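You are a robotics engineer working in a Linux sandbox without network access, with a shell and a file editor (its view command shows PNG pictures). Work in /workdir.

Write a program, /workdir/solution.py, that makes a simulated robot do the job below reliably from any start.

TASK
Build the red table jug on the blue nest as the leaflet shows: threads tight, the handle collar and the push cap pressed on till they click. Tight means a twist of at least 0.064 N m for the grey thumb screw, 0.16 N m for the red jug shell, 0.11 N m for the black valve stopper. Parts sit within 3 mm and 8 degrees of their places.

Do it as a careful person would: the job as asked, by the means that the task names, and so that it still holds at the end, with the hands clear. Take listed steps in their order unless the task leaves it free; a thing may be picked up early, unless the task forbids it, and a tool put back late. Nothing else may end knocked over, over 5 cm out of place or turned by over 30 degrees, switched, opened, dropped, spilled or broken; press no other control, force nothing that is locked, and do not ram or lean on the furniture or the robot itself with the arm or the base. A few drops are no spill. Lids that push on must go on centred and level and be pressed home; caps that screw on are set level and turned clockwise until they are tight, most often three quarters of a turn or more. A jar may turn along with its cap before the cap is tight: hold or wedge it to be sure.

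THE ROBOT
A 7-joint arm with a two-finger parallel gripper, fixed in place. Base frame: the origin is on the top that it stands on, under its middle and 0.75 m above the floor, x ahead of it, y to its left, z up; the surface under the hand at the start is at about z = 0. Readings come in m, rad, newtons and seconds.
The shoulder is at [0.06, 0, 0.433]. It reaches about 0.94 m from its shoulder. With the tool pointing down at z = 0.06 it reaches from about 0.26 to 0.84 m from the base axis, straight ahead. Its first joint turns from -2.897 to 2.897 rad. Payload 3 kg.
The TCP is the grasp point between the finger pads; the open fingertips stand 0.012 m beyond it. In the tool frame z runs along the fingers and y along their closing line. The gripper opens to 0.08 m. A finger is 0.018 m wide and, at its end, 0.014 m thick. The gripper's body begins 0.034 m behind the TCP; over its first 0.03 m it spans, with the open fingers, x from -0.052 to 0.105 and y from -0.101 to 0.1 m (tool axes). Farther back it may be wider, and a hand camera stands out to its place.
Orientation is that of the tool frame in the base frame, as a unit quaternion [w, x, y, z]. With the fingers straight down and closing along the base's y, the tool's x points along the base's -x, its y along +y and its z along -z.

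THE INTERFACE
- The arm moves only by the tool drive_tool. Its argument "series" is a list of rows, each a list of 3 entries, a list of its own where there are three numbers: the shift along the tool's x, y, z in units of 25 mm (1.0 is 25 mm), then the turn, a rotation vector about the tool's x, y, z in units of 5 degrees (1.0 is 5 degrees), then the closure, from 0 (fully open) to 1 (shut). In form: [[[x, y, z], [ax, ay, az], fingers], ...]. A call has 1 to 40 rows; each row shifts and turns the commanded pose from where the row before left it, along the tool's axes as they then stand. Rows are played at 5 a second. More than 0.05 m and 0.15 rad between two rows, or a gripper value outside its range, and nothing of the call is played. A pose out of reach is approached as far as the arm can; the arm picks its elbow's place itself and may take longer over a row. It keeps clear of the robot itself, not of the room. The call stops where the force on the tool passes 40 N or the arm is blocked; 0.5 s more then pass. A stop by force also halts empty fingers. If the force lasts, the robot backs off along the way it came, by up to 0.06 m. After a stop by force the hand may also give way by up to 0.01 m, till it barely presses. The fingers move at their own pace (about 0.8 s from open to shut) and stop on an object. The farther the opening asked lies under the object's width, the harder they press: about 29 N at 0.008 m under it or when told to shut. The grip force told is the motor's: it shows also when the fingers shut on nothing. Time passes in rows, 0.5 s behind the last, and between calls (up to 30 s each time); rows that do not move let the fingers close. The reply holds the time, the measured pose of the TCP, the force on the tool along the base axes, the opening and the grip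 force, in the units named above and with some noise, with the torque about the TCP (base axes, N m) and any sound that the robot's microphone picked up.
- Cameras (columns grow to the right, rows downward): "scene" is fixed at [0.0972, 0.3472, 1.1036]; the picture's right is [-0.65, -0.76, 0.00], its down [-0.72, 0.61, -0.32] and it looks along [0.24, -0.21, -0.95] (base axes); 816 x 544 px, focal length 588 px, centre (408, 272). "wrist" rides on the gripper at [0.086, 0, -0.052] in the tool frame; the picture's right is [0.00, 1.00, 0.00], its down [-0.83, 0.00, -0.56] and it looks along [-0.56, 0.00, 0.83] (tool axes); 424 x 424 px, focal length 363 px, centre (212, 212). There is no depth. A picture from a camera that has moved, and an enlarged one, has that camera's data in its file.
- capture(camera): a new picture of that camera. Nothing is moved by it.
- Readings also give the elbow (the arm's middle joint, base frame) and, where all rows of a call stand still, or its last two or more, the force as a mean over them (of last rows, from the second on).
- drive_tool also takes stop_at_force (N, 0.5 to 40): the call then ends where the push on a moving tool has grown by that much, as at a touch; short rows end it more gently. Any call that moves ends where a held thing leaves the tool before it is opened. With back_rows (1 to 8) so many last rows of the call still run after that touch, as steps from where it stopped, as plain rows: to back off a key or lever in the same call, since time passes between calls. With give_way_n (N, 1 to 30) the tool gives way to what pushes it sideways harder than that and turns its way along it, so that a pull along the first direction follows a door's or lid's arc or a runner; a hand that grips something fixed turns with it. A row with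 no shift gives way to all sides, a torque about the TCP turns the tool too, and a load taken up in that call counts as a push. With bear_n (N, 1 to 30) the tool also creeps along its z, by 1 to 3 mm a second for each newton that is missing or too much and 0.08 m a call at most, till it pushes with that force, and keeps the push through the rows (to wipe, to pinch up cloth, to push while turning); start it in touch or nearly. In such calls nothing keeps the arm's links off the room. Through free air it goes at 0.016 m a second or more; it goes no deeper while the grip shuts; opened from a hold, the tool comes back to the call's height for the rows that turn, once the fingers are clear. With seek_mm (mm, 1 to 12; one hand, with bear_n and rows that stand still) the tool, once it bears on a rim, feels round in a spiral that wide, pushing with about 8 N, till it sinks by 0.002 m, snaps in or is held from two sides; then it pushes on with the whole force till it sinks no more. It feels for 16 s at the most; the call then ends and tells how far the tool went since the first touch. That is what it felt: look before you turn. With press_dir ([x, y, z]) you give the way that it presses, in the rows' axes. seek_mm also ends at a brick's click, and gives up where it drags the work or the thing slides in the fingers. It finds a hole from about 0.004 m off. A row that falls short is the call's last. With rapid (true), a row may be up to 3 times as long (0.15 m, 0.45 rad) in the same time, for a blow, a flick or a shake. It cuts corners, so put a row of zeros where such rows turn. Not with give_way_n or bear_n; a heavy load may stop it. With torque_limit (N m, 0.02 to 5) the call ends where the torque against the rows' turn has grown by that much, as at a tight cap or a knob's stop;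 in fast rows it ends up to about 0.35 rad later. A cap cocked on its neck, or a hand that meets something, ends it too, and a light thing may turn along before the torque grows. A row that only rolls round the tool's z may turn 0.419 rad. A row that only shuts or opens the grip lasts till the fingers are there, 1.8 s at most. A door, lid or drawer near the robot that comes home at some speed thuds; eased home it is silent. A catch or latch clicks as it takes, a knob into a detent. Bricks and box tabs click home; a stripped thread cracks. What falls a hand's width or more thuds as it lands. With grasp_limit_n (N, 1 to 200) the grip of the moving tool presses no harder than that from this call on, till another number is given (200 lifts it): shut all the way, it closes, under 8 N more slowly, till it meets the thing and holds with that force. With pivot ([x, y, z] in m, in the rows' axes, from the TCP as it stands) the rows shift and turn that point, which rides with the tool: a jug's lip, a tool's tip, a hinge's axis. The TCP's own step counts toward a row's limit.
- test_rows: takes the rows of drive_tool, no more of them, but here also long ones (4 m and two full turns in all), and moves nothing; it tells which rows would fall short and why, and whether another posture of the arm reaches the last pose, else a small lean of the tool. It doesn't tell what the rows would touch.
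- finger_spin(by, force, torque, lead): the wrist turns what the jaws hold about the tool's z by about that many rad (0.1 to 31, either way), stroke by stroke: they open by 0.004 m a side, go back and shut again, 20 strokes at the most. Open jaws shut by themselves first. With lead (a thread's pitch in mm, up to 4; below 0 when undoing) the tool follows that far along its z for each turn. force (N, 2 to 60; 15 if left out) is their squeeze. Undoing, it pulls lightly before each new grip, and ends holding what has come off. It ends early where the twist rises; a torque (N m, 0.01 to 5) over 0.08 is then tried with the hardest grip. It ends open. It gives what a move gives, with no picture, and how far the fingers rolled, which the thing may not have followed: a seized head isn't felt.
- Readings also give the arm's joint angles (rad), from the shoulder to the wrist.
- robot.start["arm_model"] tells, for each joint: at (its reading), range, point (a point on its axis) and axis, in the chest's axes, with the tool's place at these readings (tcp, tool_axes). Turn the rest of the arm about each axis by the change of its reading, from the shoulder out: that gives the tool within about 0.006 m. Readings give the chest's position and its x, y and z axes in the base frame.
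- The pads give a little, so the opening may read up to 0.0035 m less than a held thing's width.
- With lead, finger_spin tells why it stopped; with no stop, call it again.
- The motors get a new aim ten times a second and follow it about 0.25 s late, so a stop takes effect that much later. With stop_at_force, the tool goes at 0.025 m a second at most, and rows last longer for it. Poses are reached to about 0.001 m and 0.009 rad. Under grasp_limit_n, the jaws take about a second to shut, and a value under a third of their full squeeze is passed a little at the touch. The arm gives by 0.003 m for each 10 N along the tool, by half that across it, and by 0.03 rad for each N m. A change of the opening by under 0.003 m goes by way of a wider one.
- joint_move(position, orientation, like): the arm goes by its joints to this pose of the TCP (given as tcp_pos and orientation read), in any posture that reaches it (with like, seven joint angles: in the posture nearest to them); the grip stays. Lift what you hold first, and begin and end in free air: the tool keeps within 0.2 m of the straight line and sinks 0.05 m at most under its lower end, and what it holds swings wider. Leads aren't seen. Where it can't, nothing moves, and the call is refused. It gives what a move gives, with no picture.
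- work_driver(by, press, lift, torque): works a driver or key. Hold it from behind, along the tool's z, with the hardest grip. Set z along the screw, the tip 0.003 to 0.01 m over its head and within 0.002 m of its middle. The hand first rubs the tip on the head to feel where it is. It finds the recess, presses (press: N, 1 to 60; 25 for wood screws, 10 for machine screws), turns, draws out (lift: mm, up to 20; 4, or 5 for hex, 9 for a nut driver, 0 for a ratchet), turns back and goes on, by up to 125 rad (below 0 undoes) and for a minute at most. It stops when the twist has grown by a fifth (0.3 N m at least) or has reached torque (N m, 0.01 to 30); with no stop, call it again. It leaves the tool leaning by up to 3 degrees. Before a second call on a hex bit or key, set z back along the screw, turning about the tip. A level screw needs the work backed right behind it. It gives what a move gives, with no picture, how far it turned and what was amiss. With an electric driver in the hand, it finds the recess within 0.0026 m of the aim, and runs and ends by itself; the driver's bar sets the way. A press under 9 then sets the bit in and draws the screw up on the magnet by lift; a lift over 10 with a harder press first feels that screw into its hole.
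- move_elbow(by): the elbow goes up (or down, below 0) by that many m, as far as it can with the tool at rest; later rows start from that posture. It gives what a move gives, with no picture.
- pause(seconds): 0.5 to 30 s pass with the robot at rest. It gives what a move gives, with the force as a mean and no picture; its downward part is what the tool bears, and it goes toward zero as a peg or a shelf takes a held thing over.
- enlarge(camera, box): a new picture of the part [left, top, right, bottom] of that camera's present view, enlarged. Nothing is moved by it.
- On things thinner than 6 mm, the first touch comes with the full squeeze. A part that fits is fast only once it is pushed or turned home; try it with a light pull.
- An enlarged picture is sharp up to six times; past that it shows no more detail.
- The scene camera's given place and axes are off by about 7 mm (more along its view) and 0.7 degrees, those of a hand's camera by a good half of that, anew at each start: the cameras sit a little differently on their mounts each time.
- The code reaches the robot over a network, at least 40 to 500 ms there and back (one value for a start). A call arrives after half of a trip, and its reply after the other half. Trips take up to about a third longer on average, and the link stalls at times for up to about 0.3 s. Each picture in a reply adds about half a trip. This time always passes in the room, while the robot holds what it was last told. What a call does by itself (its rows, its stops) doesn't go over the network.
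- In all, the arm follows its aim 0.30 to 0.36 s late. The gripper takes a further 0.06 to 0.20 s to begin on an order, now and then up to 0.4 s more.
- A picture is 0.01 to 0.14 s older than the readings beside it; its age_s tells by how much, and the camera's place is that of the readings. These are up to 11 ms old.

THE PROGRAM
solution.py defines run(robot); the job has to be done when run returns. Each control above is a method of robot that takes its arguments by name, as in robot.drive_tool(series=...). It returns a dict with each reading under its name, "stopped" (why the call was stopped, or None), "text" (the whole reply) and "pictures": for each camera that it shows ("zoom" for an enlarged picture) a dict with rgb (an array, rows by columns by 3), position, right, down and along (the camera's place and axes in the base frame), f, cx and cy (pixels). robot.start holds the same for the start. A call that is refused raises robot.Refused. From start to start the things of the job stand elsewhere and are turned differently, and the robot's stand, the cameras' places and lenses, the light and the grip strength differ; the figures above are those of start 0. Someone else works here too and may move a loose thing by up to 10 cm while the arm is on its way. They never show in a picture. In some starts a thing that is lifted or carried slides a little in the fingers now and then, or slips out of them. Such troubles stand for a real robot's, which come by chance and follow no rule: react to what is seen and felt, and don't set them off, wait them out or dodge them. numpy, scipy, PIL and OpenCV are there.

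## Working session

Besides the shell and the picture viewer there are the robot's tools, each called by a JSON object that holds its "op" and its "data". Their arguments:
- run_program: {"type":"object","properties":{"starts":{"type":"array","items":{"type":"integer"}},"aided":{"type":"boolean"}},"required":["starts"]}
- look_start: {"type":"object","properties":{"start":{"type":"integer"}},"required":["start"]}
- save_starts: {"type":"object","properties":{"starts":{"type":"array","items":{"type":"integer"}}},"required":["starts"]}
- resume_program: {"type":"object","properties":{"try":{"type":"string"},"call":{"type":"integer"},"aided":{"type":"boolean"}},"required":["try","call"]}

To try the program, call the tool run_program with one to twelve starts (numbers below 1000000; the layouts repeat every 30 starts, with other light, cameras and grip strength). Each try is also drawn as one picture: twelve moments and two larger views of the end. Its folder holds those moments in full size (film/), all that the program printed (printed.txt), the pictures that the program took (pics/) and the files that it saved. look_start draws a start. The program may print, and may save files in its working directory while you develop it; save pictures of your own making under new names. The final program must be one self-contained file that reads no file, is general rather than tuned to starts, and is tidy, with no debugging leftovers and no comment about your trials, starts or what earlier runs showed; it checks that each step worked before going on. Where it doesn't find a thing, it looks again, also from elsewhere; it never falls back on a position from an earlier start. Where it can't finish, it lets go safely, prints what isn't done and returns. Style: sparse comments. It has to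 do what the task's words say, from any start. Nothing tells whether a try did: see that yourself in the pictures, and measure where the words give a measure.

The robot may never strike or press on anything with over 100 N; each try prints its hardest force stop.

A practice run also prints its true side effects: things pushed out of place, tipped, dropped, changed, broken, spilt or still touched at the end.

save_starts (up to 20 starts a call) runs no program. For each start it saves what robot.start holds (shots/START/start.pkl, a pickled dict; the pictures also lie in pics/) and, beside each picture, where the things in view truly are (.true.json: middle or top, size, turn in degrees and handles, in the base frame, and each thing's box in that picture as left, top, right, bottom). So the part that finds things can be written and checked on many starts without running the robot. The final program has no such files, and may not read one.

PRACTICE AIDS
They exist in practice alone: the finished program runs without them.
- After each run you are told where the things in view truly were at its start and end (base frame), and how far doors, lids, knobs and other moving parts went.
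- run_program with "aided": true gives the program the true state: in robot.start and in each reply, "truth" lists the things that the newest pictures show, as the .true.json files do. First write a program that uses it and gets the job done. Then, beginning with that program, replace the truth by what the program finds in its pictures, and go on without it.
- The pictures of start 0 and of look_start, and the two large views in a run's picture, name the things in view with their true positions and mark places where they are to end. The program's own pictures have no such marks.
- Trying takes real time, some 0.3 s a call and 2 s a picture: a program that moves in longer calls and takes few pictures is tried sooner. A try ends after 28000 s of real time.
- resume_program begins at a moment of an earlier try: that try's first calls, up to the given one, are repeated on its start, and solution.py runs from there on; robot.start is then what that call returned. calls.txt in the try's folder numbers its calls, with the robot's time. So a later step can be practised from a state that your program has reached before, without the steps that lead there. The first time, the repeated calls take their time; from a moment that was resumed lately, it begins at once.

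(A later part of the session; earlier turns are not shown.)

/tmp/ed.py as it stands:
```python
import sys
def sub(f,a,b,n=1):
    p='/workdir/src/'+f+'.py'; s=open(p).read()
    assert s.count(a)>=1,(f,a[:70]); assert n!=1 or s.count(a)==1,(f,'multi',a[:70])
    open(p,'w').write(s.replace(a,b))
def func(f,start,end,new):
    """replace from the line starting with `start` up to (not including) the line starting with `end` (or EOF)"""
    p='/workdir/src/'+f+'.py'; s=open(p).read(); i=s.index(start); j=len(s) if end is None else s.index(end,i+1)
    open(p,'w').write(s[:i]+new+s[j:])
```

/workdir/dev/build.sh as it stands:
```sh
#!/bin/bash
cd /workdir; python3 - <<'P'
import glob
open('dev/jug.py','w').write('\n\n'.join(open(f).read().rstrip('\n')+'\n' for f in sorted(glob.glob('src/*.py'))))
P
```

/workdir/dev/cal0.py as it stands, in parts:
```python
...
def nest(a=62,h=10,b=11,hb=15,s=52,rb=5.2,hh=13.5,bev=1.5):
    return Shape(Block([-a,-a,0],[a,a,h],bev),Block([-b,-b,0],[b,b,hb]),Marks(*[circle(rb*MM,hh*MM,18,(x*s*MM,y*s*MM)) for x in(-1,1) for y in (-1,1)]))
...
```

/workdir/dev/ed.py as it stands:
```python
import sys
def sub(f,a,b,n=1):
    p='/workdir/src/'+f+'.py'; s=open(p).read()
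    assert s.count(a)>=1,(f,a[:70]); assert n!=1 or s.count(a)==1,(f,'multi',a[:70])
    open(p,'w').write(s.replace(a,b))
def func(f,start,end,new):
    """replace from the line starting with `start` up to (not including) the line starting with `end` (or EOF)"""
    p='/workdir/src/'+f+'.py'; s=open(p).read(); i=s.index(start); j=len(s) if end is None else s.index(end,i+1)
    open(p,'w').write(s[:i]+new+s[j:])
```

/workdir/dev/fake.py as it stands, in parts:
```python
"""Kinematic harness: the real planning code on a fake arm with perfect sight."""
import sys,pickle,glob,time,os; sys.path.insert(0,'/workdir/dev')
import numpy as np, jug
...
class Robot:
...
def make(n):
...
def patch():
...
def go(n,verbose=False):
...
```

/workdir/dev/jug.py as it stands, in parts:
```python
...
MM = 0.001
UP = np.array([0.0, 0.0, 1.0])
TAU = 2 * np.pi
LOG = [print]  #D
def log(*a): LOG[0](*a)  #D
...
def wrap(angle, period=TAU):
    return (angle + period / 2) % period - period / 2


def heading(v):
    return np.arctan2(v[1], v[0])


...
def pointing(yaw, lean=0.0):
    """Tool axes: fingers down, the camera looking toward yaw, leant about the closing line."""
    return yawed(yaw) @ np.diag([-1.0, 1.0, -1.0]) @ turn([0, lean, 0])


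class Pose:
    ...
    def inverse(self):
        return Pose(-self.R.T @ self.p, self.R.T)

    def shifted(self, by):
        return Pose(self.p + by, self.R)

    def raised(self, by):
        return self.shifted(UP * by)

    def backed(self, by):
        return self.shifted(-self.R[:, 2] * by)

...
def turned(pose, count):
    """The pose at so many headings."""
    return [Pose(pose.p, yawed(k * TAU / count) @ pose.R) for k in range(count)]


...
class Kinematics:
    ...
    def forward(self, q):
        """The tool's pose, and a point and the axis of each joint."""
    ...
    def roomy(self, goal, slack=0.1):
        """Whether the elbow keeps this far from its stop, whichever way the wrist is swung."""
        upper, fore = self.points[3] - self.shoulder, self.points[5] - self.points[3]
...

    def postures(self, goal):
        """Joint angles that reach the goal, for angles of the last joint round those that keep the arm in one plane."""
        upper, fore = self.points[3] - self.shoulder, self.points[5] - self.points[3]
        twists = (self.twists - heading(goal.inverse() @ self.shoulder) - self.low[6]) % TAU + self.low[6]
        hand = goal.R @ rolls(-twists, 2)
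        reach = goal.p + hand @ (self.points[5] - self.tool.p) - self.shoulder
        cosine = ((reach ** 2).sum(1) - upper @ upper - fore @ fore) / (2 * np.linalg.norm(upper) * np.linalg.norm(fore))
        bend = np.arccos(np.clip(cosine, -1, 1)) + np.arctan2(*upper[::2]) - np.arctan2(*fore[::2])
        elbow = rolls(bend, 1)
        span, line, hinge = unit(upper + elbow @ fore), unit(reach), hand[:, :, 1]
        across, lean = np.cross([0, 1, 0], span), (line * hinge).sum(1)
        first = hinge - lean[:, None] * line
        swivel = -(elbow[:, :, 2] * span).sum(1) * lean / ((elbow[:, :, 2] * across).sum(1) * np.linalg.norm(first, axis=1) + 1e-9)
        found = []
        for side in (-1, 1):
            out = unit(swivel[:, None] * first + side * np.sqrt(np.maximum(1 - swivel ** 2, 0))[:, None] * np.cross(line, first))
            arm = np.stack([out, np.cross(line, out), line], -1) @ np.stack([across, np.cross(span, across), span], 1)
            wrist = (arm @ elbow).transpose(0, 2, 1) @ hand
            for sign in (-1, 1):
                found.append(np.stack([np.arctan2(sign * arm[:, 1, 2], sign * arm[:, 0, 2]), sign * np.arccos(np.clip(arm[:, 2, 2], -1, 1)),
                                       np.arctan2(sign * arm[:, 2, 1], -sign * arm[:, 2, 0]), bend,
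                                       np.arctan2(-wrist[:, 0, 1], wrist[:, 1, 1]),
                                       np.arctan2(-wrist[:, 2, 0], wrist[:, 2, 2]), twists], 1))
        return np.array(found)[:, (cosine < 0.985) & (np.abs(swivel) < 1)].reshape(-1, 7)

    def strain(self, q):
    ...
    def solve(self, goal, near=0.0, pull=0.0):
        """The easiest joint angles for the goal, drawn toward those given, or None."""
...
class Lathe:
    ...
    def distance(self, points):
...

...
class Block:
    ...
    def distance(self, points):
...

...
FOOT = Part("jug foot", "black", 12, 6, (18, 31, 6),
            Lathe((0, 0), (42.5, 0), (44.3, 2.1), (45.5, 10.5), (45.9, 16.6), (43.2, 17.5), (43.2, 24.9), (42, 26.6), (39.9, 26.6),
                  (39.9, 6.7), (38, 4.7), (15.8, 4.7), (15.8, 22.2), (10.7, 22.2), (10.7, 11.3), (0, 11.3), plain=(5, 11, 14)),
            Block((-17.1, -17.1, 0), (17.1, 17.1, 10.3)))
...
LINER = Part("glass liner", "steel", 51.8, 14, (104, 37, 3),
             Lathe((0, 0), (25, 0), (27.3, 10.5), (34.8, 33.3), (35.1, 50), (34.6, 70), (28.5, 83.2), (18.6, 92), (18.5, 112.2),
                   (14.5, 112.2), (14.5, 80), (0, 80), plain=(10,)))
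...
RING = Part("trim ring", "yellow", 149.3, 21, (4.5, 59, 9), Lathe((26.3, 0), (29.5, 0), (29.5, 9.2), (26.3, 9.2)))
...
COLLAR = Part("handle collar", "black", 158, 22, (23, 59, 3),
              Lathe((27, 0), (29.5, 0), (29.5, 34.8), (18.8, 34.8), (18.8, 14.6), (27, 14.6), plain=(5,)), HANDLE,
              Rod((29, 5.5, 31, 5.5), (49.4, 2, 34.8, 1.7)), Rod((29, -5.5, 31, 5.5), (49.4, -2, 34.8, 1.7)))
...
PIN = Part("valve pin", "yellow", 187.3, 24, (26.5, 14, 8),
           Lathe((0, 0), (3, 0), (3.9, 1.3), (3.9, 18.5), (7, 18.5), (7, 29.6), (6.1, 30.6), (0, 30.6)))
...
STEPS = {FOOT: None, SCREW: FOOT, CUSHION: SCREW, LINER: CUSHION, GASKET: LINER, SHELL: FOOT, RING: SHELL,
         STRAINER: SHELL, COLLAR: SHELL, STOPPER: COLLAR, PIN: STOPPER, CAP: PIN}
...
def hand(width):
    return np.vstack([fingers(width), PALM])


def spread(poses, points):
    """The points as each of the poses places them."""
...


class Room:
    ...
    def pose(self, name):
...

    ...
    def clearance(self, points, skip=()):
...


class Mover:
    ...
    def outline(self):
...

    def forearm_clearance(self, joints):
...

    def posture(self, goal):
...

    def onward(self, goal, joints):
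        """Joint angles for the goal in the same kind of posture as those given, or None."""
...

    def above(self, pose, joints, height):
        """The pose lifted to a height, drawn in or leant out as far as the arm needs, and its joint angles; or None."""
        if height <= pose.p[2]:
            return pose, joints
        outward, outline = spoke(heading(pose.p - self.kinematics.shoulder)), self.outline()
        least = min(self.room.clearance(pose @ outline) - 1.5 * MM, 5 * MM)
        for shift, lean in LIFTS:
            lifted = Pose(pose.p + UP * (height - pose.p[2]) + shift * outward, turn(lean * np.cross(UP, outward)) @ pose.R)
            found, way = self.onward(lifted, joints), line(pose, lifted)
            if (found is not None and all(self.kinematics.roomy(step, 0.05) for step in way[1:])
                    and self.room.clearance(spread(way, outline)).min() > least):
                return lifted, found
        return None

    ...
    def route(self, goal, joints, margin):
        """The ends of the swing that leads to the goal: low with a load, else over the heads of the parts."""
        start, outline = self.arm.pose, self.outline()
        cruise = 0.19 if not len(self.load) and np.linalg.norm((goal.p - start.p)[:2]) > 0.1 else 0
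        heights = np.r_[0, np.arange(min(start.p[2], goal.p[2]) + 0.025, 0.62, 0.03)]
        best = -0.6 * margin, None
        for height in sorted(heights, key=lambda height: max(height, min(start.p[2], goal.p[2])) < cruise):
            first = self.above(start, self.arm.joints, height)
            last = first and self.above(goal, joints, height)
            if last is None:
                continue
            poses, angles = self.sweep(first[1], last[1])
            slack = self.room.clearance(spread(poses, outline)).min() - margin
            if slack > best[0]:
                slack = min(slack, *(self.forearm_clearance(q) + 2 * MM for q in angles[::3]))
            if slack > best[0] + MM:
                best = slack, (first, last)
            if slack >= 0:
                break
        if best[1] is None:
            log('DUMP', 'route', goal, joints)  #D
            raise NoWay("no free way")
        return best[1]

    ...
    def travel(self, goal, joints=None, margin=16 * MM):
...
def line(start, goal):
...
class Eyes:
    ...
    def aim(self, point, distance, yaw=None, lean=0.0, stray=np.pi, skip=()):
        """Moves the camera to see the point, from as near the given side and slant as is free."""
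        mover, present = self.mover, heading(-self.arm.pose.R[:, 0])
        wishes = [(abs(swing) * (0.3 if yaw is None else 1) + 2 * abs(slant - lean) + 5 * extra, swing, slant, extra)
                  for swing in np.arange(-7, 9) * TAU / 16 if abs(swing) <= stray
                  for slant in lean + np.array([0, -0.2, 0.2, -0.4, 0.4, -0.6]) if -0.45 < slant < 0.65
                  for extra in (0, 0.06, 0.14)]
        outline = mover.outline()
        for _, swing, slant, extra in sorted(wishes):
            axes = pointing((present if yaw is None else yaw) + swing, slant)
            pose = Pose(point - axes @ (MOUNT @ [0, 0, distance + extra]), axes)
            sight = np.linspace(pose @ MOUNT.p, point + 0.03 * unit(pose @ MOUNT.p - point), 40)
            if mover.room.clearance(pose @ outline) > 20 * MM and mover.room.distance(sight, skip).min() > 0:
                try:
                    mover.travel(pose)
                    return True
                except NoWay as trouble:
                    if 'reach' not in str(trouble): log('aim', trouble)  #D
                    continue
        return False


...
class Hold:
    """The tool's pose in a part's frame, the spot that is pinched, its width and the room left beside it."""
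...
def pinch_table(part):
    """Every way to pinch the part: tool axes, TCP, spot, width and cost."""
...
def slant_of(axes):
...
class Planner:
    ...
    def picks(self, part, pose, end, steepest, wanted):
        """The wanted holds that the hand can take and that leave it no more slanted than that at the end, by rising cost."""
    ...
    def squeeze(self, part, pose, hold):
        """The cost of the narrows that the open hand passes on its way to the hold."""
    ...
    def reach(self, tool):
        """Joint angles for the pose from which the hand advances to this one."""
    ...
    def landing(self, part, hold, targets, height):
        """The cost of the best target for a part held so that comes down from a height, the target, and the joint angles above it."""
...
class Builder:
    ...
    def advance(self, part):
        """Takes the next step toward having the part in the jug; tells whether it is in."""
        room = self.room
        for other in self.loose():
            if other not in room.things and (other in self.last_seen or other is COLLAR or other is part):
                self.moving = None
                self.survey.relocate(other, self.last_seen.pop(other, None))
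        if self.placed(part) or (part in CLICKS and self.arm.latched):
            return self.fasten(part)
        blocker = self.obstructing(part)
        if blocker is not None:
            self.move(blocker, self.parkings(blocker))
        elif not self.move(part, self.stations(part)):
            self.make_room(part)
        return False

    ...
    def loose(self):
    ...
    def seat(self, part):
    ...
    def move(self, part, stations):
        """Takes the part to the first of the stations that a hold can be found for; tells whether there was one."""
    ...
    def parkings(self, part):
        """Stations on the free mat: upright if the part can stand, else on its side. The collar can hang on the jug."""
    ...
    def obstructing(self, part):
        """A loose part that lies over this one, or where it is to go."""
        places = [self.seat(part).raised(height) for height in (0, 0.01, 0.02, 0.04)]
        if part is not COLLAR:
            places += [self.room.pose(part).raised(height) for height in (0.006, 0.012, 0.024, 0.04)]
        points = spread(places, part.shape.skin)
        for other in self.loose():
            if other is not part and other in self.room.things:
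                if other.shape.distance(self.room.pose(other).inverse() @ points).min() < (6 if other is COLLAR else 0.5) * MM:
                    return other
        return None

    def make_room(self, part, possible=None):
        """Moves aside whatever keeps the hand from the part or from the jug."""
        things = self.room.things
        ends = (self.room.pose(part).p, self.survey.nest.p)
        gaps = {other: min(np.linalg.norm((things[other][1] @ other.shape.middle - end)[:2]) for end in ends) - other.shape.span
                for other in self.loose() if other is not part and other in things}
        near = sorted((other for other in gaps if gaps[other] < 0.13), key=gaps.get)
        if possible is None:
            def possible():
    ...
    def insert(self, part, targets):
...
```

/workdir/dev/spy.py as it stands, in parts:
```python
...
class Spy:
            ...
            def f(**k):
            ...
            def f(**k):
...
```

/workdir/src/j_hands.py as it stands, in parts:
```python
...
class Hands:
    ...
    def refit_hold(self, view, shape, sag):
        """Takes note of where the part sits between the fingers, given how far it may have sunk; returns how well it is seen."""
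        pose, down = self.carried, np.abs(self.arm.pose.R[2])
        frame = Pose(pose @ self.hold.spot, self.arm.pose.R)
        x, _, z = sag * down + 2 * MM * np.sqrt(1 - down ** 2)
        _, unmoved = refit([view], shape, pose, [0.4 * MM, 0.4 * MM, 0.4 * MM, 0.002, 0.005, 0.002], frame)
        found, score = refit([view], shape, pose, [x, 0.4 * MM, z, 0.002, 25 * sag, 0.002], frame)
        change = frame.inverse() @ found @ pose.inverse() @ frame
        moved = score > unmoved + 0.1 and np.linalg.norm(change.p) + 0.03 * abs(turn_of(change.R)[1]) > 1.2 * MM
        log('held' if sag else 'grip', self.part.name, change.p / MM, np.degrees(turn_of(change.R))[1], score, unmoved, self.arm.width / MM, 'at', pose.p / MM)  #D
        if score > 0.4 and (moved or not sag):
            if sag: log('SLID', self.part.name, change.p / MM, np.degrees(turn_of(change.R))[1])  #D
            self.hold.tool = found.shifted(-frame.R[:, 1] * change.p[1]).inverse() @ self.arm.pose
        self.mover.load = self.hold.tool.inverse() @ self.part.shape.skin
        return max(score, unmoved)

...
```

```bash
cd /workdir; sed -i 's/2 \* MM \* np.sqrt(1 - down \*\* 2)/2 * MM * (1 - down)/' src/j_hands.py; bash dev/build.sh; cat > /tmp/f.py <<'P'
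import sys; sys.path.insert(0,'/workdir/dev')
from fake import *
import traceback
patch(); jug.LOG[0]=lambda *a:0
b=make(1); p=b.room.pose(FOOT); print(p.p,p.R[2]); P=b.planner
H=list(itertools.islice(P.picks(FOOT,p,b.seat(FOOT),.95,lambda h:True),5)); print([(round(c,2),h.gap) for c,h in H])
if H:
    h=H[0][1]
    for t in turned(b.seat(FOOT),4):
        tool=t@h.tool; way=spread([tool.raised(2.5 * MM), tool.raised(20 * MM), tool.backed(15 * MM), tool.backed(40 * MM)], hand(.038)); print(b.room.clearance(way,(FOOT,)),[ (k if isinstance(k,str) else k.name) for k,(s,q) in b.room.things.items() if s.distance(q.inverse()@way).min()<.004])
b=make(5); p=b.room.pose(RING); P=b.planner; K=b.arm.kinematics; print(p.p)
for lean in (.4,.6,.8,1.0):
    t=Pose(p.p+.004*UP,pointing(heading(p.p-K.shoulder),lean))@Pose([5*MM,0,-9*MM]); q=K.solve(t)
    print(lean,K.roomy(t),q,q is not None and b.mover.forearm_clearance(q),K.solve(t.backed(.05)),b.room.distance(t@hand(.065),(RING,)).min(),[ (k if isinstance(k,str) else k.name) for k,(s,q) in b.room.things.items() if s.distance(q.inverse()@(t@hand(.065))).min()<.004],(t@hand(.065))[:,2].min())
dt=Robot.drive_tool
def d2(s,*a,**k):
    n=len(s.notes); r=dt(s,*a,**k)
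    if len(s.notes)>n: print(s.notes[-1],s.q,s.b.moving.name,[f.name for f in traceback.extract_stack()][-7:-3])
    return r
Robot.drive_tool=d2; go(3); go(5)
P
python3 /tmp/f.py | cut -c1-250
```

```text
[ 0.6  -0.09  0.  ] [0. 0. 1.]
[(np.float64(0.01), 0.006), (np.float64(0.06), 0.006), (np.float64(0.0), 0.006), (np.float64(0.0), 0.006), (np.float64(0.0), 0.006)]
[0.01 0.03 0.02 0.04] []
[0.01 0.03 0.02 0.04] []
[0.01 0.03 0.02 0.04] []
[0.01 0.03 0.02 0.04] []
[0.19 0.11 0.  ]
0.4 True [ 0.65  0.72 -0.14  2.83 -0.84 -0.03  0.64] 0.04999999999999999 None -0.029160406456908164 ['stand', 'column', 'trim ring'] -0.0003208563512432563
0.6 True [ 0.72  0.69  0.    2.79 -0.    0.27  0.  ] 0.04999999999999999 [ 0.72  0.51  0.    2.8   0.    0.44 -0.  ] -0.021158927295302263 ['stand', 'trim ring'] -0.0007345767383091766
0.8 True [ 0.72  0.73  0.    2.65  0.    0.56 -0.  ] 0.04999999999999999 [ 0.72  0.61 -0.    2.62  0.    0.72 -0.  ] -0.013268010503634659 ['stand', 'trim ring'] -0.0009595444916395881
1.0 True [ 0.72  0.81 -0.    2.5   0.    0.83 -0.  ] 0.037421596673475985 [0.72 0.73 0.   2.43 0.   0.97 0.  ] -0.005802242033161126 ['stand', 'nest', 'trim ring'] -0.005593375836295062
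unreachable [277.41 215.31  85.5 ] [ 0.04 -0.09  0.78  2.85  0.12  0.61  2.  ] valve pin ['pick', 'approach', 'travel', 'slide']
unreachable [277.41 215.31  57.5 ] [ 0.04 -0.09  0.78  2.85  0.12  0.61  2.  ] valve pin ['move', 'pick2', 'pick', 'approach']
unreachable [277.41 215.31  38.5 ] [ 0.04 -0.09  0.78  2.85  0.12  0.61  2.  ] valve pin ['move', 'pick2', 'pick', 'approach']
unreachable [277.41 215.31  35.5 ] [ 0.04 -0.09  0.78  2.85  0.12  0.61  2.  ] valve pin ['pick2', 'pick', 'approach', 'settle']
unreachable [277.41 215.31  57.5 ] [ 0.04 -0.09  0.78  2.85  0.12  0.61  2.  ] valve pin ['move', 'pick2', 'pick', 'slide']
unreachable [277.41 215.31 160.  ] [ 0.19 -0.34  0.65  2.83  0.27  0.86  1.89] valve pin ['insert', 'bring', 'travel', 'slide']
3 D r0.40 64s ok collar:park0.5/0.6 collar:rest0.2/1.4 ['unreachable [277.41 215.31 162.17]', 'unreachable [277.41 215.31 123.83]']
unreachable [348.65  58.65 180.09] [ 0.16 -0.14  0.11  2.89 -0.29  0.64 -0.42] cushion ['pick', 'approach', 'travel', 'slide']
unreachable [338.28  39.71 183.21] [-0.06 -0.06  0.17  2.81  0.12  0.78 -3.05] neck gasket ['move', 'insert', 'release', 'slide']
unreachable [342.13  43.33 185.7 ] [ 0.1  -0.06  0.1   2.8  -0.12  0.79 -0.14] jug shell ['move', 'insert', 'release', 'slide']
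unreachable [333.41  37.36 172.95] [ 0.19 -0.12  0.05  2.91 -0.44  0.69 -0.4 ] jug shell ['advance', 'fasten', 'screw2', 'screw']
5 D r0.34 32s FAIL trim ring: relocate trim ring arc1.9/0.2 liner:inse0.4/0.4 gasket:inse0.4/0.4 shell:inse0.4/0.4 arc1.6/0.4 cap:park0.0/0.0 !the trim ring may lie otherwise ['unreachable [348.65  58.65 180.09]', 'unreachable [338.28  39.71 183.21]'
```

```bash
cd /workdir; cat > /tmp/f.py <<'P'
import sys; sys.path.insert(0,'/workdir/dev')
from fake import *
patch(); jug.LOG[0]=lambda *a:0
def names(b,pts,d=.004): return [ (k if isinstance(k,str) else k.name) for k,(s,q) in b.room.things.items() if s.distance(q.inverse()@pts).min()<d]
b=make(1); print(names(b,b.arm.pose@hand(.08),.02),b.arm.pose.p,b.mover.forearm_clearance(b.arm.joints), b.room.floor)
b=make(5); p=b.room.pose(RING); P=b.planner; K=b.arm.kinematics; print(p.p)
for lean in (.39,.59,.79):
  for yaw in (0,.17):
    h=Hold(Pose(.0066*UP,pointing(yaw,lean))@Pose([5*MM,0,-9*MM]),.0066*UP,RING.width); t=Pose(p.p)@h.tool
    way=spread([t.backed(s*.05) for s in (0,.3,.6,1)],hand(h.opening))
    print(lean,yaw,P.squeeze(RING,Pose(p.p),h)[0],P.reach(t),b.room.distance(way,(RING,)).min(1)/MM,names(b,way),way[...,2].min()/MM)
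b=make(3)
for p in list(STEPS)[:10]: b.room.things[p]=p.shape,b.seat(p)
p=b.room.pose(PIN)
for c,h in itertools.islice(b.planner.picks(PIN,p,b.seat(PIN),.95,lambda h:True),6): t=p@h.tool; print(round(c,2),round(slant_of(t.R),2),round(wrap(heading(-t.R[:,0])-heading(t.p)),2),b.mover.posture(t),b.planner.reach(t))
P
python3 /tmp/f.py | cut -c1-250
```

```text
['walls'] [ 0.16 -0.49  0.25] 0.03389402732566538 0.0
[0.19 0.11 0.  ]
0.39 0 inf None [-6.19  7.69 19.67 24.25] ['stand'] 2.3045191599354133
0.39 0.17 inf None [-6.19  7.51 11.86 17.82] ['stand', 'column'] 2.3045191599354133
0.59 0 0.19151031365782728 [ 0.47  0.5   0.07  2.82  0.67  0.42 -0.15] [ 8.89 23.24 36.5  40.  ] [] 1.881733871048374
0.59 0.17 0.19336864193645215 [ 0.43  0.5   0.12  2.83  0.4   0.4  -0.03] [ 8.84 22.53 33.24 40.  ] [] 1.881733871048374
0.79 0 0.0 [ 0.35  0.59  0.07  2.68  0.43  0.66 -0.03] [19.19 21.88 24.89 36.08] [] 1.6470509633728594
0.79 0.17 0.0 [ 0.43  0.59  0.05  2.66  0.31  0.68 -0.01] [15.1  21.18 25.09 36.56] [] 1.6470509633728594
0.2 0.0 -0.56 [ 0.75  0.66  0.02  2.8   0.04 -0.32  0.64] [ 0.76  0.44  0.02  2.9   0.05 -0.19  0.64]
0.25 0.0 1.19 [ 0.78  0.66 -0.02  2.8  -0.04 -0.32 -1.03] [ 0.78  0.44 -0.02  2.9  -0.04 -0.19 -1.03]
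0.26 0.0 -1.96 [ 0.66  0.67  0.16  2.79  0.32 -0.33  1.8 ] [ 0.69  0.44  0.16  2.89  0.35 -0.2   1.8 ]
0.34 0.0 -1.78 [ 0.72  0.66  0.07  2.8   0.14 -0.32  1.78] [ 0.73  0.44  0.07  2.9   0.15 -0.19  1.78]
0.35 0.0 -1.26 [ 0.74  0.66  0.04  2.8   0.08 -0.32  1.31] [ 0.75  0.44  0.04  2.9   0.09 -0.19  1.31]
0.35 0.0 -0.56 [ 0.75  0.66  0.02  2.81  0.04 -0.32  0.64] [ 0.76  0.43  0.02  2.9   0.05 -0.19  0.64]
```

```bash
cd /workdir; cat > /tmp/f.py <<'P'
import sys; sys.path.insert(0,'/workdir/dev')
from fake import *
patch(); jug.LOG[0]=lambda *a:0
def names(b,pts,d=.004): return [ (k if isinstance(k,str) else k.name) for k,(s,q) in b.room.things.items() if s.distance(q.inverse()@pts).min()<d]
b=make(5); P=b.planner; K=b.arm.kinematics
for p in list(STEPS)[:6]: b.room.things[p]=p.shape,b.seat(p)
p=b.room.pose(RING)
for c,h in itertools.islice(P.picks(RING,p,b.seat(RING),.95,lambda h:True),4): print(round(c,2),round(slant_of(h.tool.R),2),h.spot,P.landing(RING,h,turned(b.seat(RING),12),.025)[0])
axes,points,spots,widths,costs=pinch_table(RING); sl=slant_of(axes); low=points[:,2]+(axes[:,2]@P.extremes.T).min(1); print([(round(l,2),int(((abs(sl-l)<.01)&(low>MM)).sum())) for l in np.arange(6)*TAU/32])
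q=np.array([-0.06,-0.06,0.17,2.81,0.12,0.78,-3.05]); t=K.forward(q)[0]; print(t.p,slant_of(t.R),t.R[:,2])
for d in (0,.012,.024,.035):
    o=K.postures(t.backed(d)); o=o[np.argsort(np.abs(o-q).max(1))[:2]]; print(d,o.ravel())
P
python3 /tmp/f.py | cut -c1-250
```

```text
[(np.float64(0.0), 432), (np.float64(0.2), 288), (np.float64(0.39), 144), (np.float64(0.59), 36), (np.float64(0.79), 36), (np.float64(0.98), 0)]
[0.35 0.04 0.2 ] 0.3921985426972216 [-0.38  0.03 -0.92]
0 [-0.05 -0.06  0.16  2.81  0.12  0.78 -3.05 -0.19 -0.06  0.3   2.81  0.13  0.78 -3.06]
0.012 [-0.05 -0.09  0.16  2.8   0.12  0.82 -3.05 -0.15 -0.09  0.26  2.8   0.13  0.82 -3.06]
0.024 [-0.05 -0.11  0.15  2.78  0.12  0.86 -3.05 -0.13 -0.11  0.23  2.78  0.13  0.86 -3.06]
0.035 [ 0.01 -0.13  0.08  2.76  0.1   0.9  -3.04 -0.05 -0.13  0.15  2.76  0.11  0.9  -3.05]
```

```bash
cd /workdir; cat > /tmp/f.py <<'P'
import sys; sys.path.insert(0,'/workdir/dev')
from fake import *
b=make(5); P=b.planner; K=b.arm.kinematics
q=np.array([-0.06,-0.06,0.17,2.81,0.12,0.78,-3.05]); t=K.forward(q)[0]
for d in (-.012,-.018,-.021,-.023,-.026,-.03,-.035):
    o=K.postures(t.backed(d)); o=o[np.argsort(np.abs(o-q).max(1))[:3]]; print(d,o[:,:4].ravel(),K.solve(t.backed(d),q,3))
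P
python3 /tmp/f.py | cut -c1-250
```

```text
-0.012 [-0.07 -0.03  0.18  2.82  0.18 -0.03 -0.07  2.82 -0.32 -0.03  0.43  2.82] [-0.07 -0.03  0.18  2.82  0.12  0.74 -3.05]
-0.018 [-0.11 -0.01  0.22  2.83  0.38 -0.02 -0.26  2.83 -0.55 -0.02  0.67  2.83] [-0.11 -0.01  0.22  2.83  0.12  0.72 -3.05]
-0.021 [-0.2  -0.01  0.32  2.83  0.75 -0.01 -0.64  2.83 -0.88 -0.01  1.    2.83] [-0.2  -0.01  0.32  2.83  0.12  0.71 -3.05]
-0.023 [-0.73 -0.    0.84  2.83 -1.33 -0.01  1.45  2.83 -1.39 -0.02  1.52  2.83] [-0.73 -0.    0.84  2.83  0.12  0.7  -3.05]
-0.026 [ 0.15  0.01 -0.04  2.84 -0.66  0.01  0.78  2.84 -0.98  0.01  1.09  2.84] [ 0.15  0.01 -0.04  2.84  0.12  0.69 -3.05]
-0.03 [ 0.04  0.02  0.07  2.84 -0.31  0.02  0.43  2.84 -0.56  0.02  0.67  2.84] [ 0.04  0.02  0.07  2.84  0.12  0.67 -3.05]
-0.035 [ 0.01  0.03  0.1   2.84 -0.19  0.03  0.3   2.84 -0.35  0.04  0.46  2.84] [ 0.01  0.03  0.1   2.84  0.12  0.65 -3.05]
```

```bash
cd /workdir; cat > /tmp/e.py <<'P'
import sys; sys.path.insert(0,'/workdir/dev')
from ed import *
sub('a_core','''        return np.array(found)[:, (cosine < 0.985) & (np.abs(swivel) < 1)].reshape(-1, 7)
''','''        q = np.array(found)[:, (cosine < 0.985) & (np.abs(swivel) < 1)].reshape(-1, 7)
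        # With the upper arm upright, the first joint can do the third one's turning.
        even = np.abs(q[:, 1] * np.sin(q[:, 2])) < 0.006
        q[even, :3] = np.c_[q[:, 0] + q[:, 2], q[:, 1] * np.cos(q[:, 2]), np.zeros(len(q))][even]
        return q
''')
sub('e_plan','    def above(self, pose, joints, height):','    def above(self, pose, joints, height, room=0.0):')
sub('e_plan','''drawn in or leant out as far as the arm needs, and its joint angles; or None."""''','''shifted or leant as far as the arm and the room asked for need, and its joint angles; or None."""''')
sub('e_plan','''            found, way = self.onward(lifted, joints), line(pose, lifted)
            if (found is not None and all(self.kinematics.roomy(step, 0.05) for step in way[1:])
                    and self.room.clearance(spread(way, outline)).min() > least):
                return lifted, found
''','''            way = line(pose, lifted)
            if all(self.kinematics.roomy(step, 0.05) for step in way[1:]):
                clearance = self.room.clearance(spread(way, outline))
                found = self.onward(lifted, joints) if clearance.min() > least and clearance[-1] > room else None
                if found is not None:
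                    return lifted, found
''')
sub('e_plan','''        for height in sorted(heights, key=lambda height: max(height, min(start.p[2], goal.p[2])) < cruise):
            first = self.above(start, self.arm.joints, height)
            last = first and self.above(goal, joints, height)
''','''        heights = sorted(heights, key=lambda height: max(height, min(start.p[2], goal.p[2])) < cruise)
        for room, height in itertools.product((0.0, margin), heights):
            first = self.above(start, self.arm.joints, height, room)
            last = first and self.above(goal, joints, height, room)
''')
sub('f_eyes','''        outline = mover.outline()
        for _, swing''','''        outline, tries = mover.outline(), 0
        for _, swing''')
sub('f_eyes','''            if mover.room.clearance(pose @ outline) > 20 * MM and mover.room.distance(sight, skip).min() > 0:
                try:
                    mover.travel(pose)
                    return True
                except NoWay as trouble:
                    if 'reach' not in str(trouble): log('aim', trouble)  #D
                    continue
''','''            free = mover.room.clearance(pose @ outline) > 20 * MM and mover.room.distance(sight, skip).min() > 0
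            joints = mover.posture(pose) if free and tries < 8 else None
            if joints is not None:
                tries += 1
                with contextlib.suppress(NoWay):
                    mover.travel(pose, joints)
                    return True
''')
sub('k_build','''        blocker = self.obstructing(part)
        if blocker is not None:
            self.move(blocker, self.parkings(blocker))
''','''        blocker = self.obstructing(part) or (self.hemmed_in() if part is LINER else None)
        if blocker is not None:
            self.shifted.add(blocker)
            self.move(blocker, self.parkings(blocker))
''')
sub('k_build','''            if other is not part and other in self.room.things:
                if other.shape''','''            if other is not part and other in self.room.things and other not in self.shifted:
                if other.shape''')
sub('k_build','''    def make_room(''','''    def hemmed_in(self):
        """A part that the hand will hardly get at, once the jug has grown beside it."""
        room, present = self.room, self.room.things
        room.things = dict(present)
        try:
            for part in self.loose():
                if part in present and part not in self.shifted and np.linalg.norm(room.pose(part).p - self.survey.nest.p) < 0.3:
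                    picks = self.planner.picks(part, room.pose(part), room.pose(part), 1.15, lambda hold: True)
                    if next(picks, [np.inf])[0] > (2.6 if part is COLLAR else 1.9):
                        return part
                room.things[part] = part.shape, self.seat(part)
            return None
        finally:
            room.things = present

    def make_room(''')
P
python3 /tmp/e.py; bash dev/build.sh; (python3 dev/fake.py 1 5 2 4 7 8 10 12 13 14 15 16 > /tmp/o1.txt 2>&1 & python3 dev/fake.py 17 18 19 20 21 23 24 25 26 27 28 29 > /tmp/o2.txt 2>&1; wait) & sleep 570; cat /tmp/o1.txt /tmp/o2.txt
```

```text
1 D r0.45 73s ok ring:inse0.4/0.4 collar:rest0.2/1.4 stopper:inse0.4/0.4 pin:inse0.4/0.4 
5 D r0.34 109s FAIL push cap: too much arc1.9/0.2 ring:park0.6/0.6 liner:inse0.4/0.4 gasket:inse0.4/0.4 shell:inse0.4/0.4 arc1.6/0.4 ring:inse0.4/0.4 strainer:inse0.6/0.6 collar:park1.2/0.4 collar:rest0.2/1.4 collar:inse0.4/0.4 stopper:inse0.4/0.4 arc1.8/0.4 pin:inse0.4/0.4 cap:inse0.4/0.4 ['unreachable [348.65  58.65 180.09]', 'unreachable [333.41  37.36 172.95]']
Traceback (most recent call last):
  File "/workdir/dev/fake.py", line 91, in <module>
    for n in sys.argv[1:]: go(int(n),len(sys.argv)==2)
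                           ~~^^^^^^^^^^^^^^^^^^^^^^^^^
  File "/workdir/dev/fake.py", line 76, in go
    b=make(n); ev=[]; t0=time.process_time()
  File "/workdir/dev/fake.py", line 39, in make
    yaw=np.radians(round(L['leaflet']['yaw']/45)*45); nest=Pose(spot_nest(V)[0],yawed(yaw)); move=nest@D['nest'].inverse(); T=b.room.things
                         ~^^^^^^^^^^^
KeyError: 'leaflet'
17  r0.52 218s FAIL trim ring: too much arc1.3/0.0 liner:inse0.4/0.4 collar:park1.2/0.4 !no free way collar:park1.2/0.4 !no free way collar:park1.2/0.4 !no free way collar:park1.2/0.4 !no free way collar:park1.2/0.4 !no free way collar:park1.2/0.4 !no free way collar:park1.2/0.4 
Traceback (most recent call last):
  File "/workdir/dev/fake.py", line 91, in <module>
    for n in sys.argv[1:]: go(int(n),len(sys.argv)==2)
                           ~~^^^^^^^^^^^^^^^^^^^^^^^^^
  File "/workdir/dev/fake.py", line 76, in go
    b=make(n); ev=[]; t0=time.process_time()
  File "/workdir/dev/fake.py", line 39, in make
    yaw=np.radians(round(L['leaflet']['yaw']/45)*45); nest=Pose(spot_nest(V)[0],yawed(yaw)); move=nest@D['nest'].inverse(); T=b.room.things
                         ~^^^^^^^^^^^
KeyError: 'leaflet'
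```

```bash
cd /workdir; ls; ls dev src runs; wc -l src/*.py
```

```text
dev
pics
runs
shots
solution.py
src
start0
view
dev:
__pycache__
asm.py
build.sh
cal0.pkl
cal0.py
cal4.py
col.py
cor0.pkl
cor4.pkl
data.py
dims.py
dims2.py
draw.py
ed.py
ex.py
fake.py
hand.py
hough.py
jug.py
layouts.pkl
leaf.py
lg.sh
lib0.py
mklay.py
mont.py
nests.pkl
ov.py
pics.py
sheet.py
spy.py
t1.py
t2.py
tab.py
top.py
tune.py
zs.py

runs:
003_start9
004_start9
005_start0
006_start0
007_start0
008_start4
009_start0
010_start0
011_start0
012_start0
013_start0
014_start0
015_start0
016_start0
017_start0
018_start0
019_start1
019_start11
019_start22
019_start23
019_start26
019_start28
019_start3
019_start5
019_start6
019_start7
019_start8
019_start9
020_start12
020_start2
021_start0
021_start11
022_start0
022_start1
022_start11
023_start0
023_start1
023_start11
023_start22
023_start3
023_start5
023_start6
023_start9
024_start0
024_start1
024_start11
024_start22
024_start3
024_start5
024_start6
024_start9

src:
a_core.py
b_shapes.py
c_vision.py
d_parts.py
e_plan.py
f_eyes.py
g_find.py
h_survey.py
i_grasp.py
j_hands.py
k_build.py
   257 src/a_core.py
   208 src/b_shapes.py
   199 src/c_vision.py
    77 src/d_parts.py
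   196 src/e_plan.py
   131 src/f_eyes.py
   136 src/g_find.py
   272 src/h_survey.py
   166 src/i_grasp.py
   189 src/j_hands.py
   376 src/k_build.py
  2207 total
```

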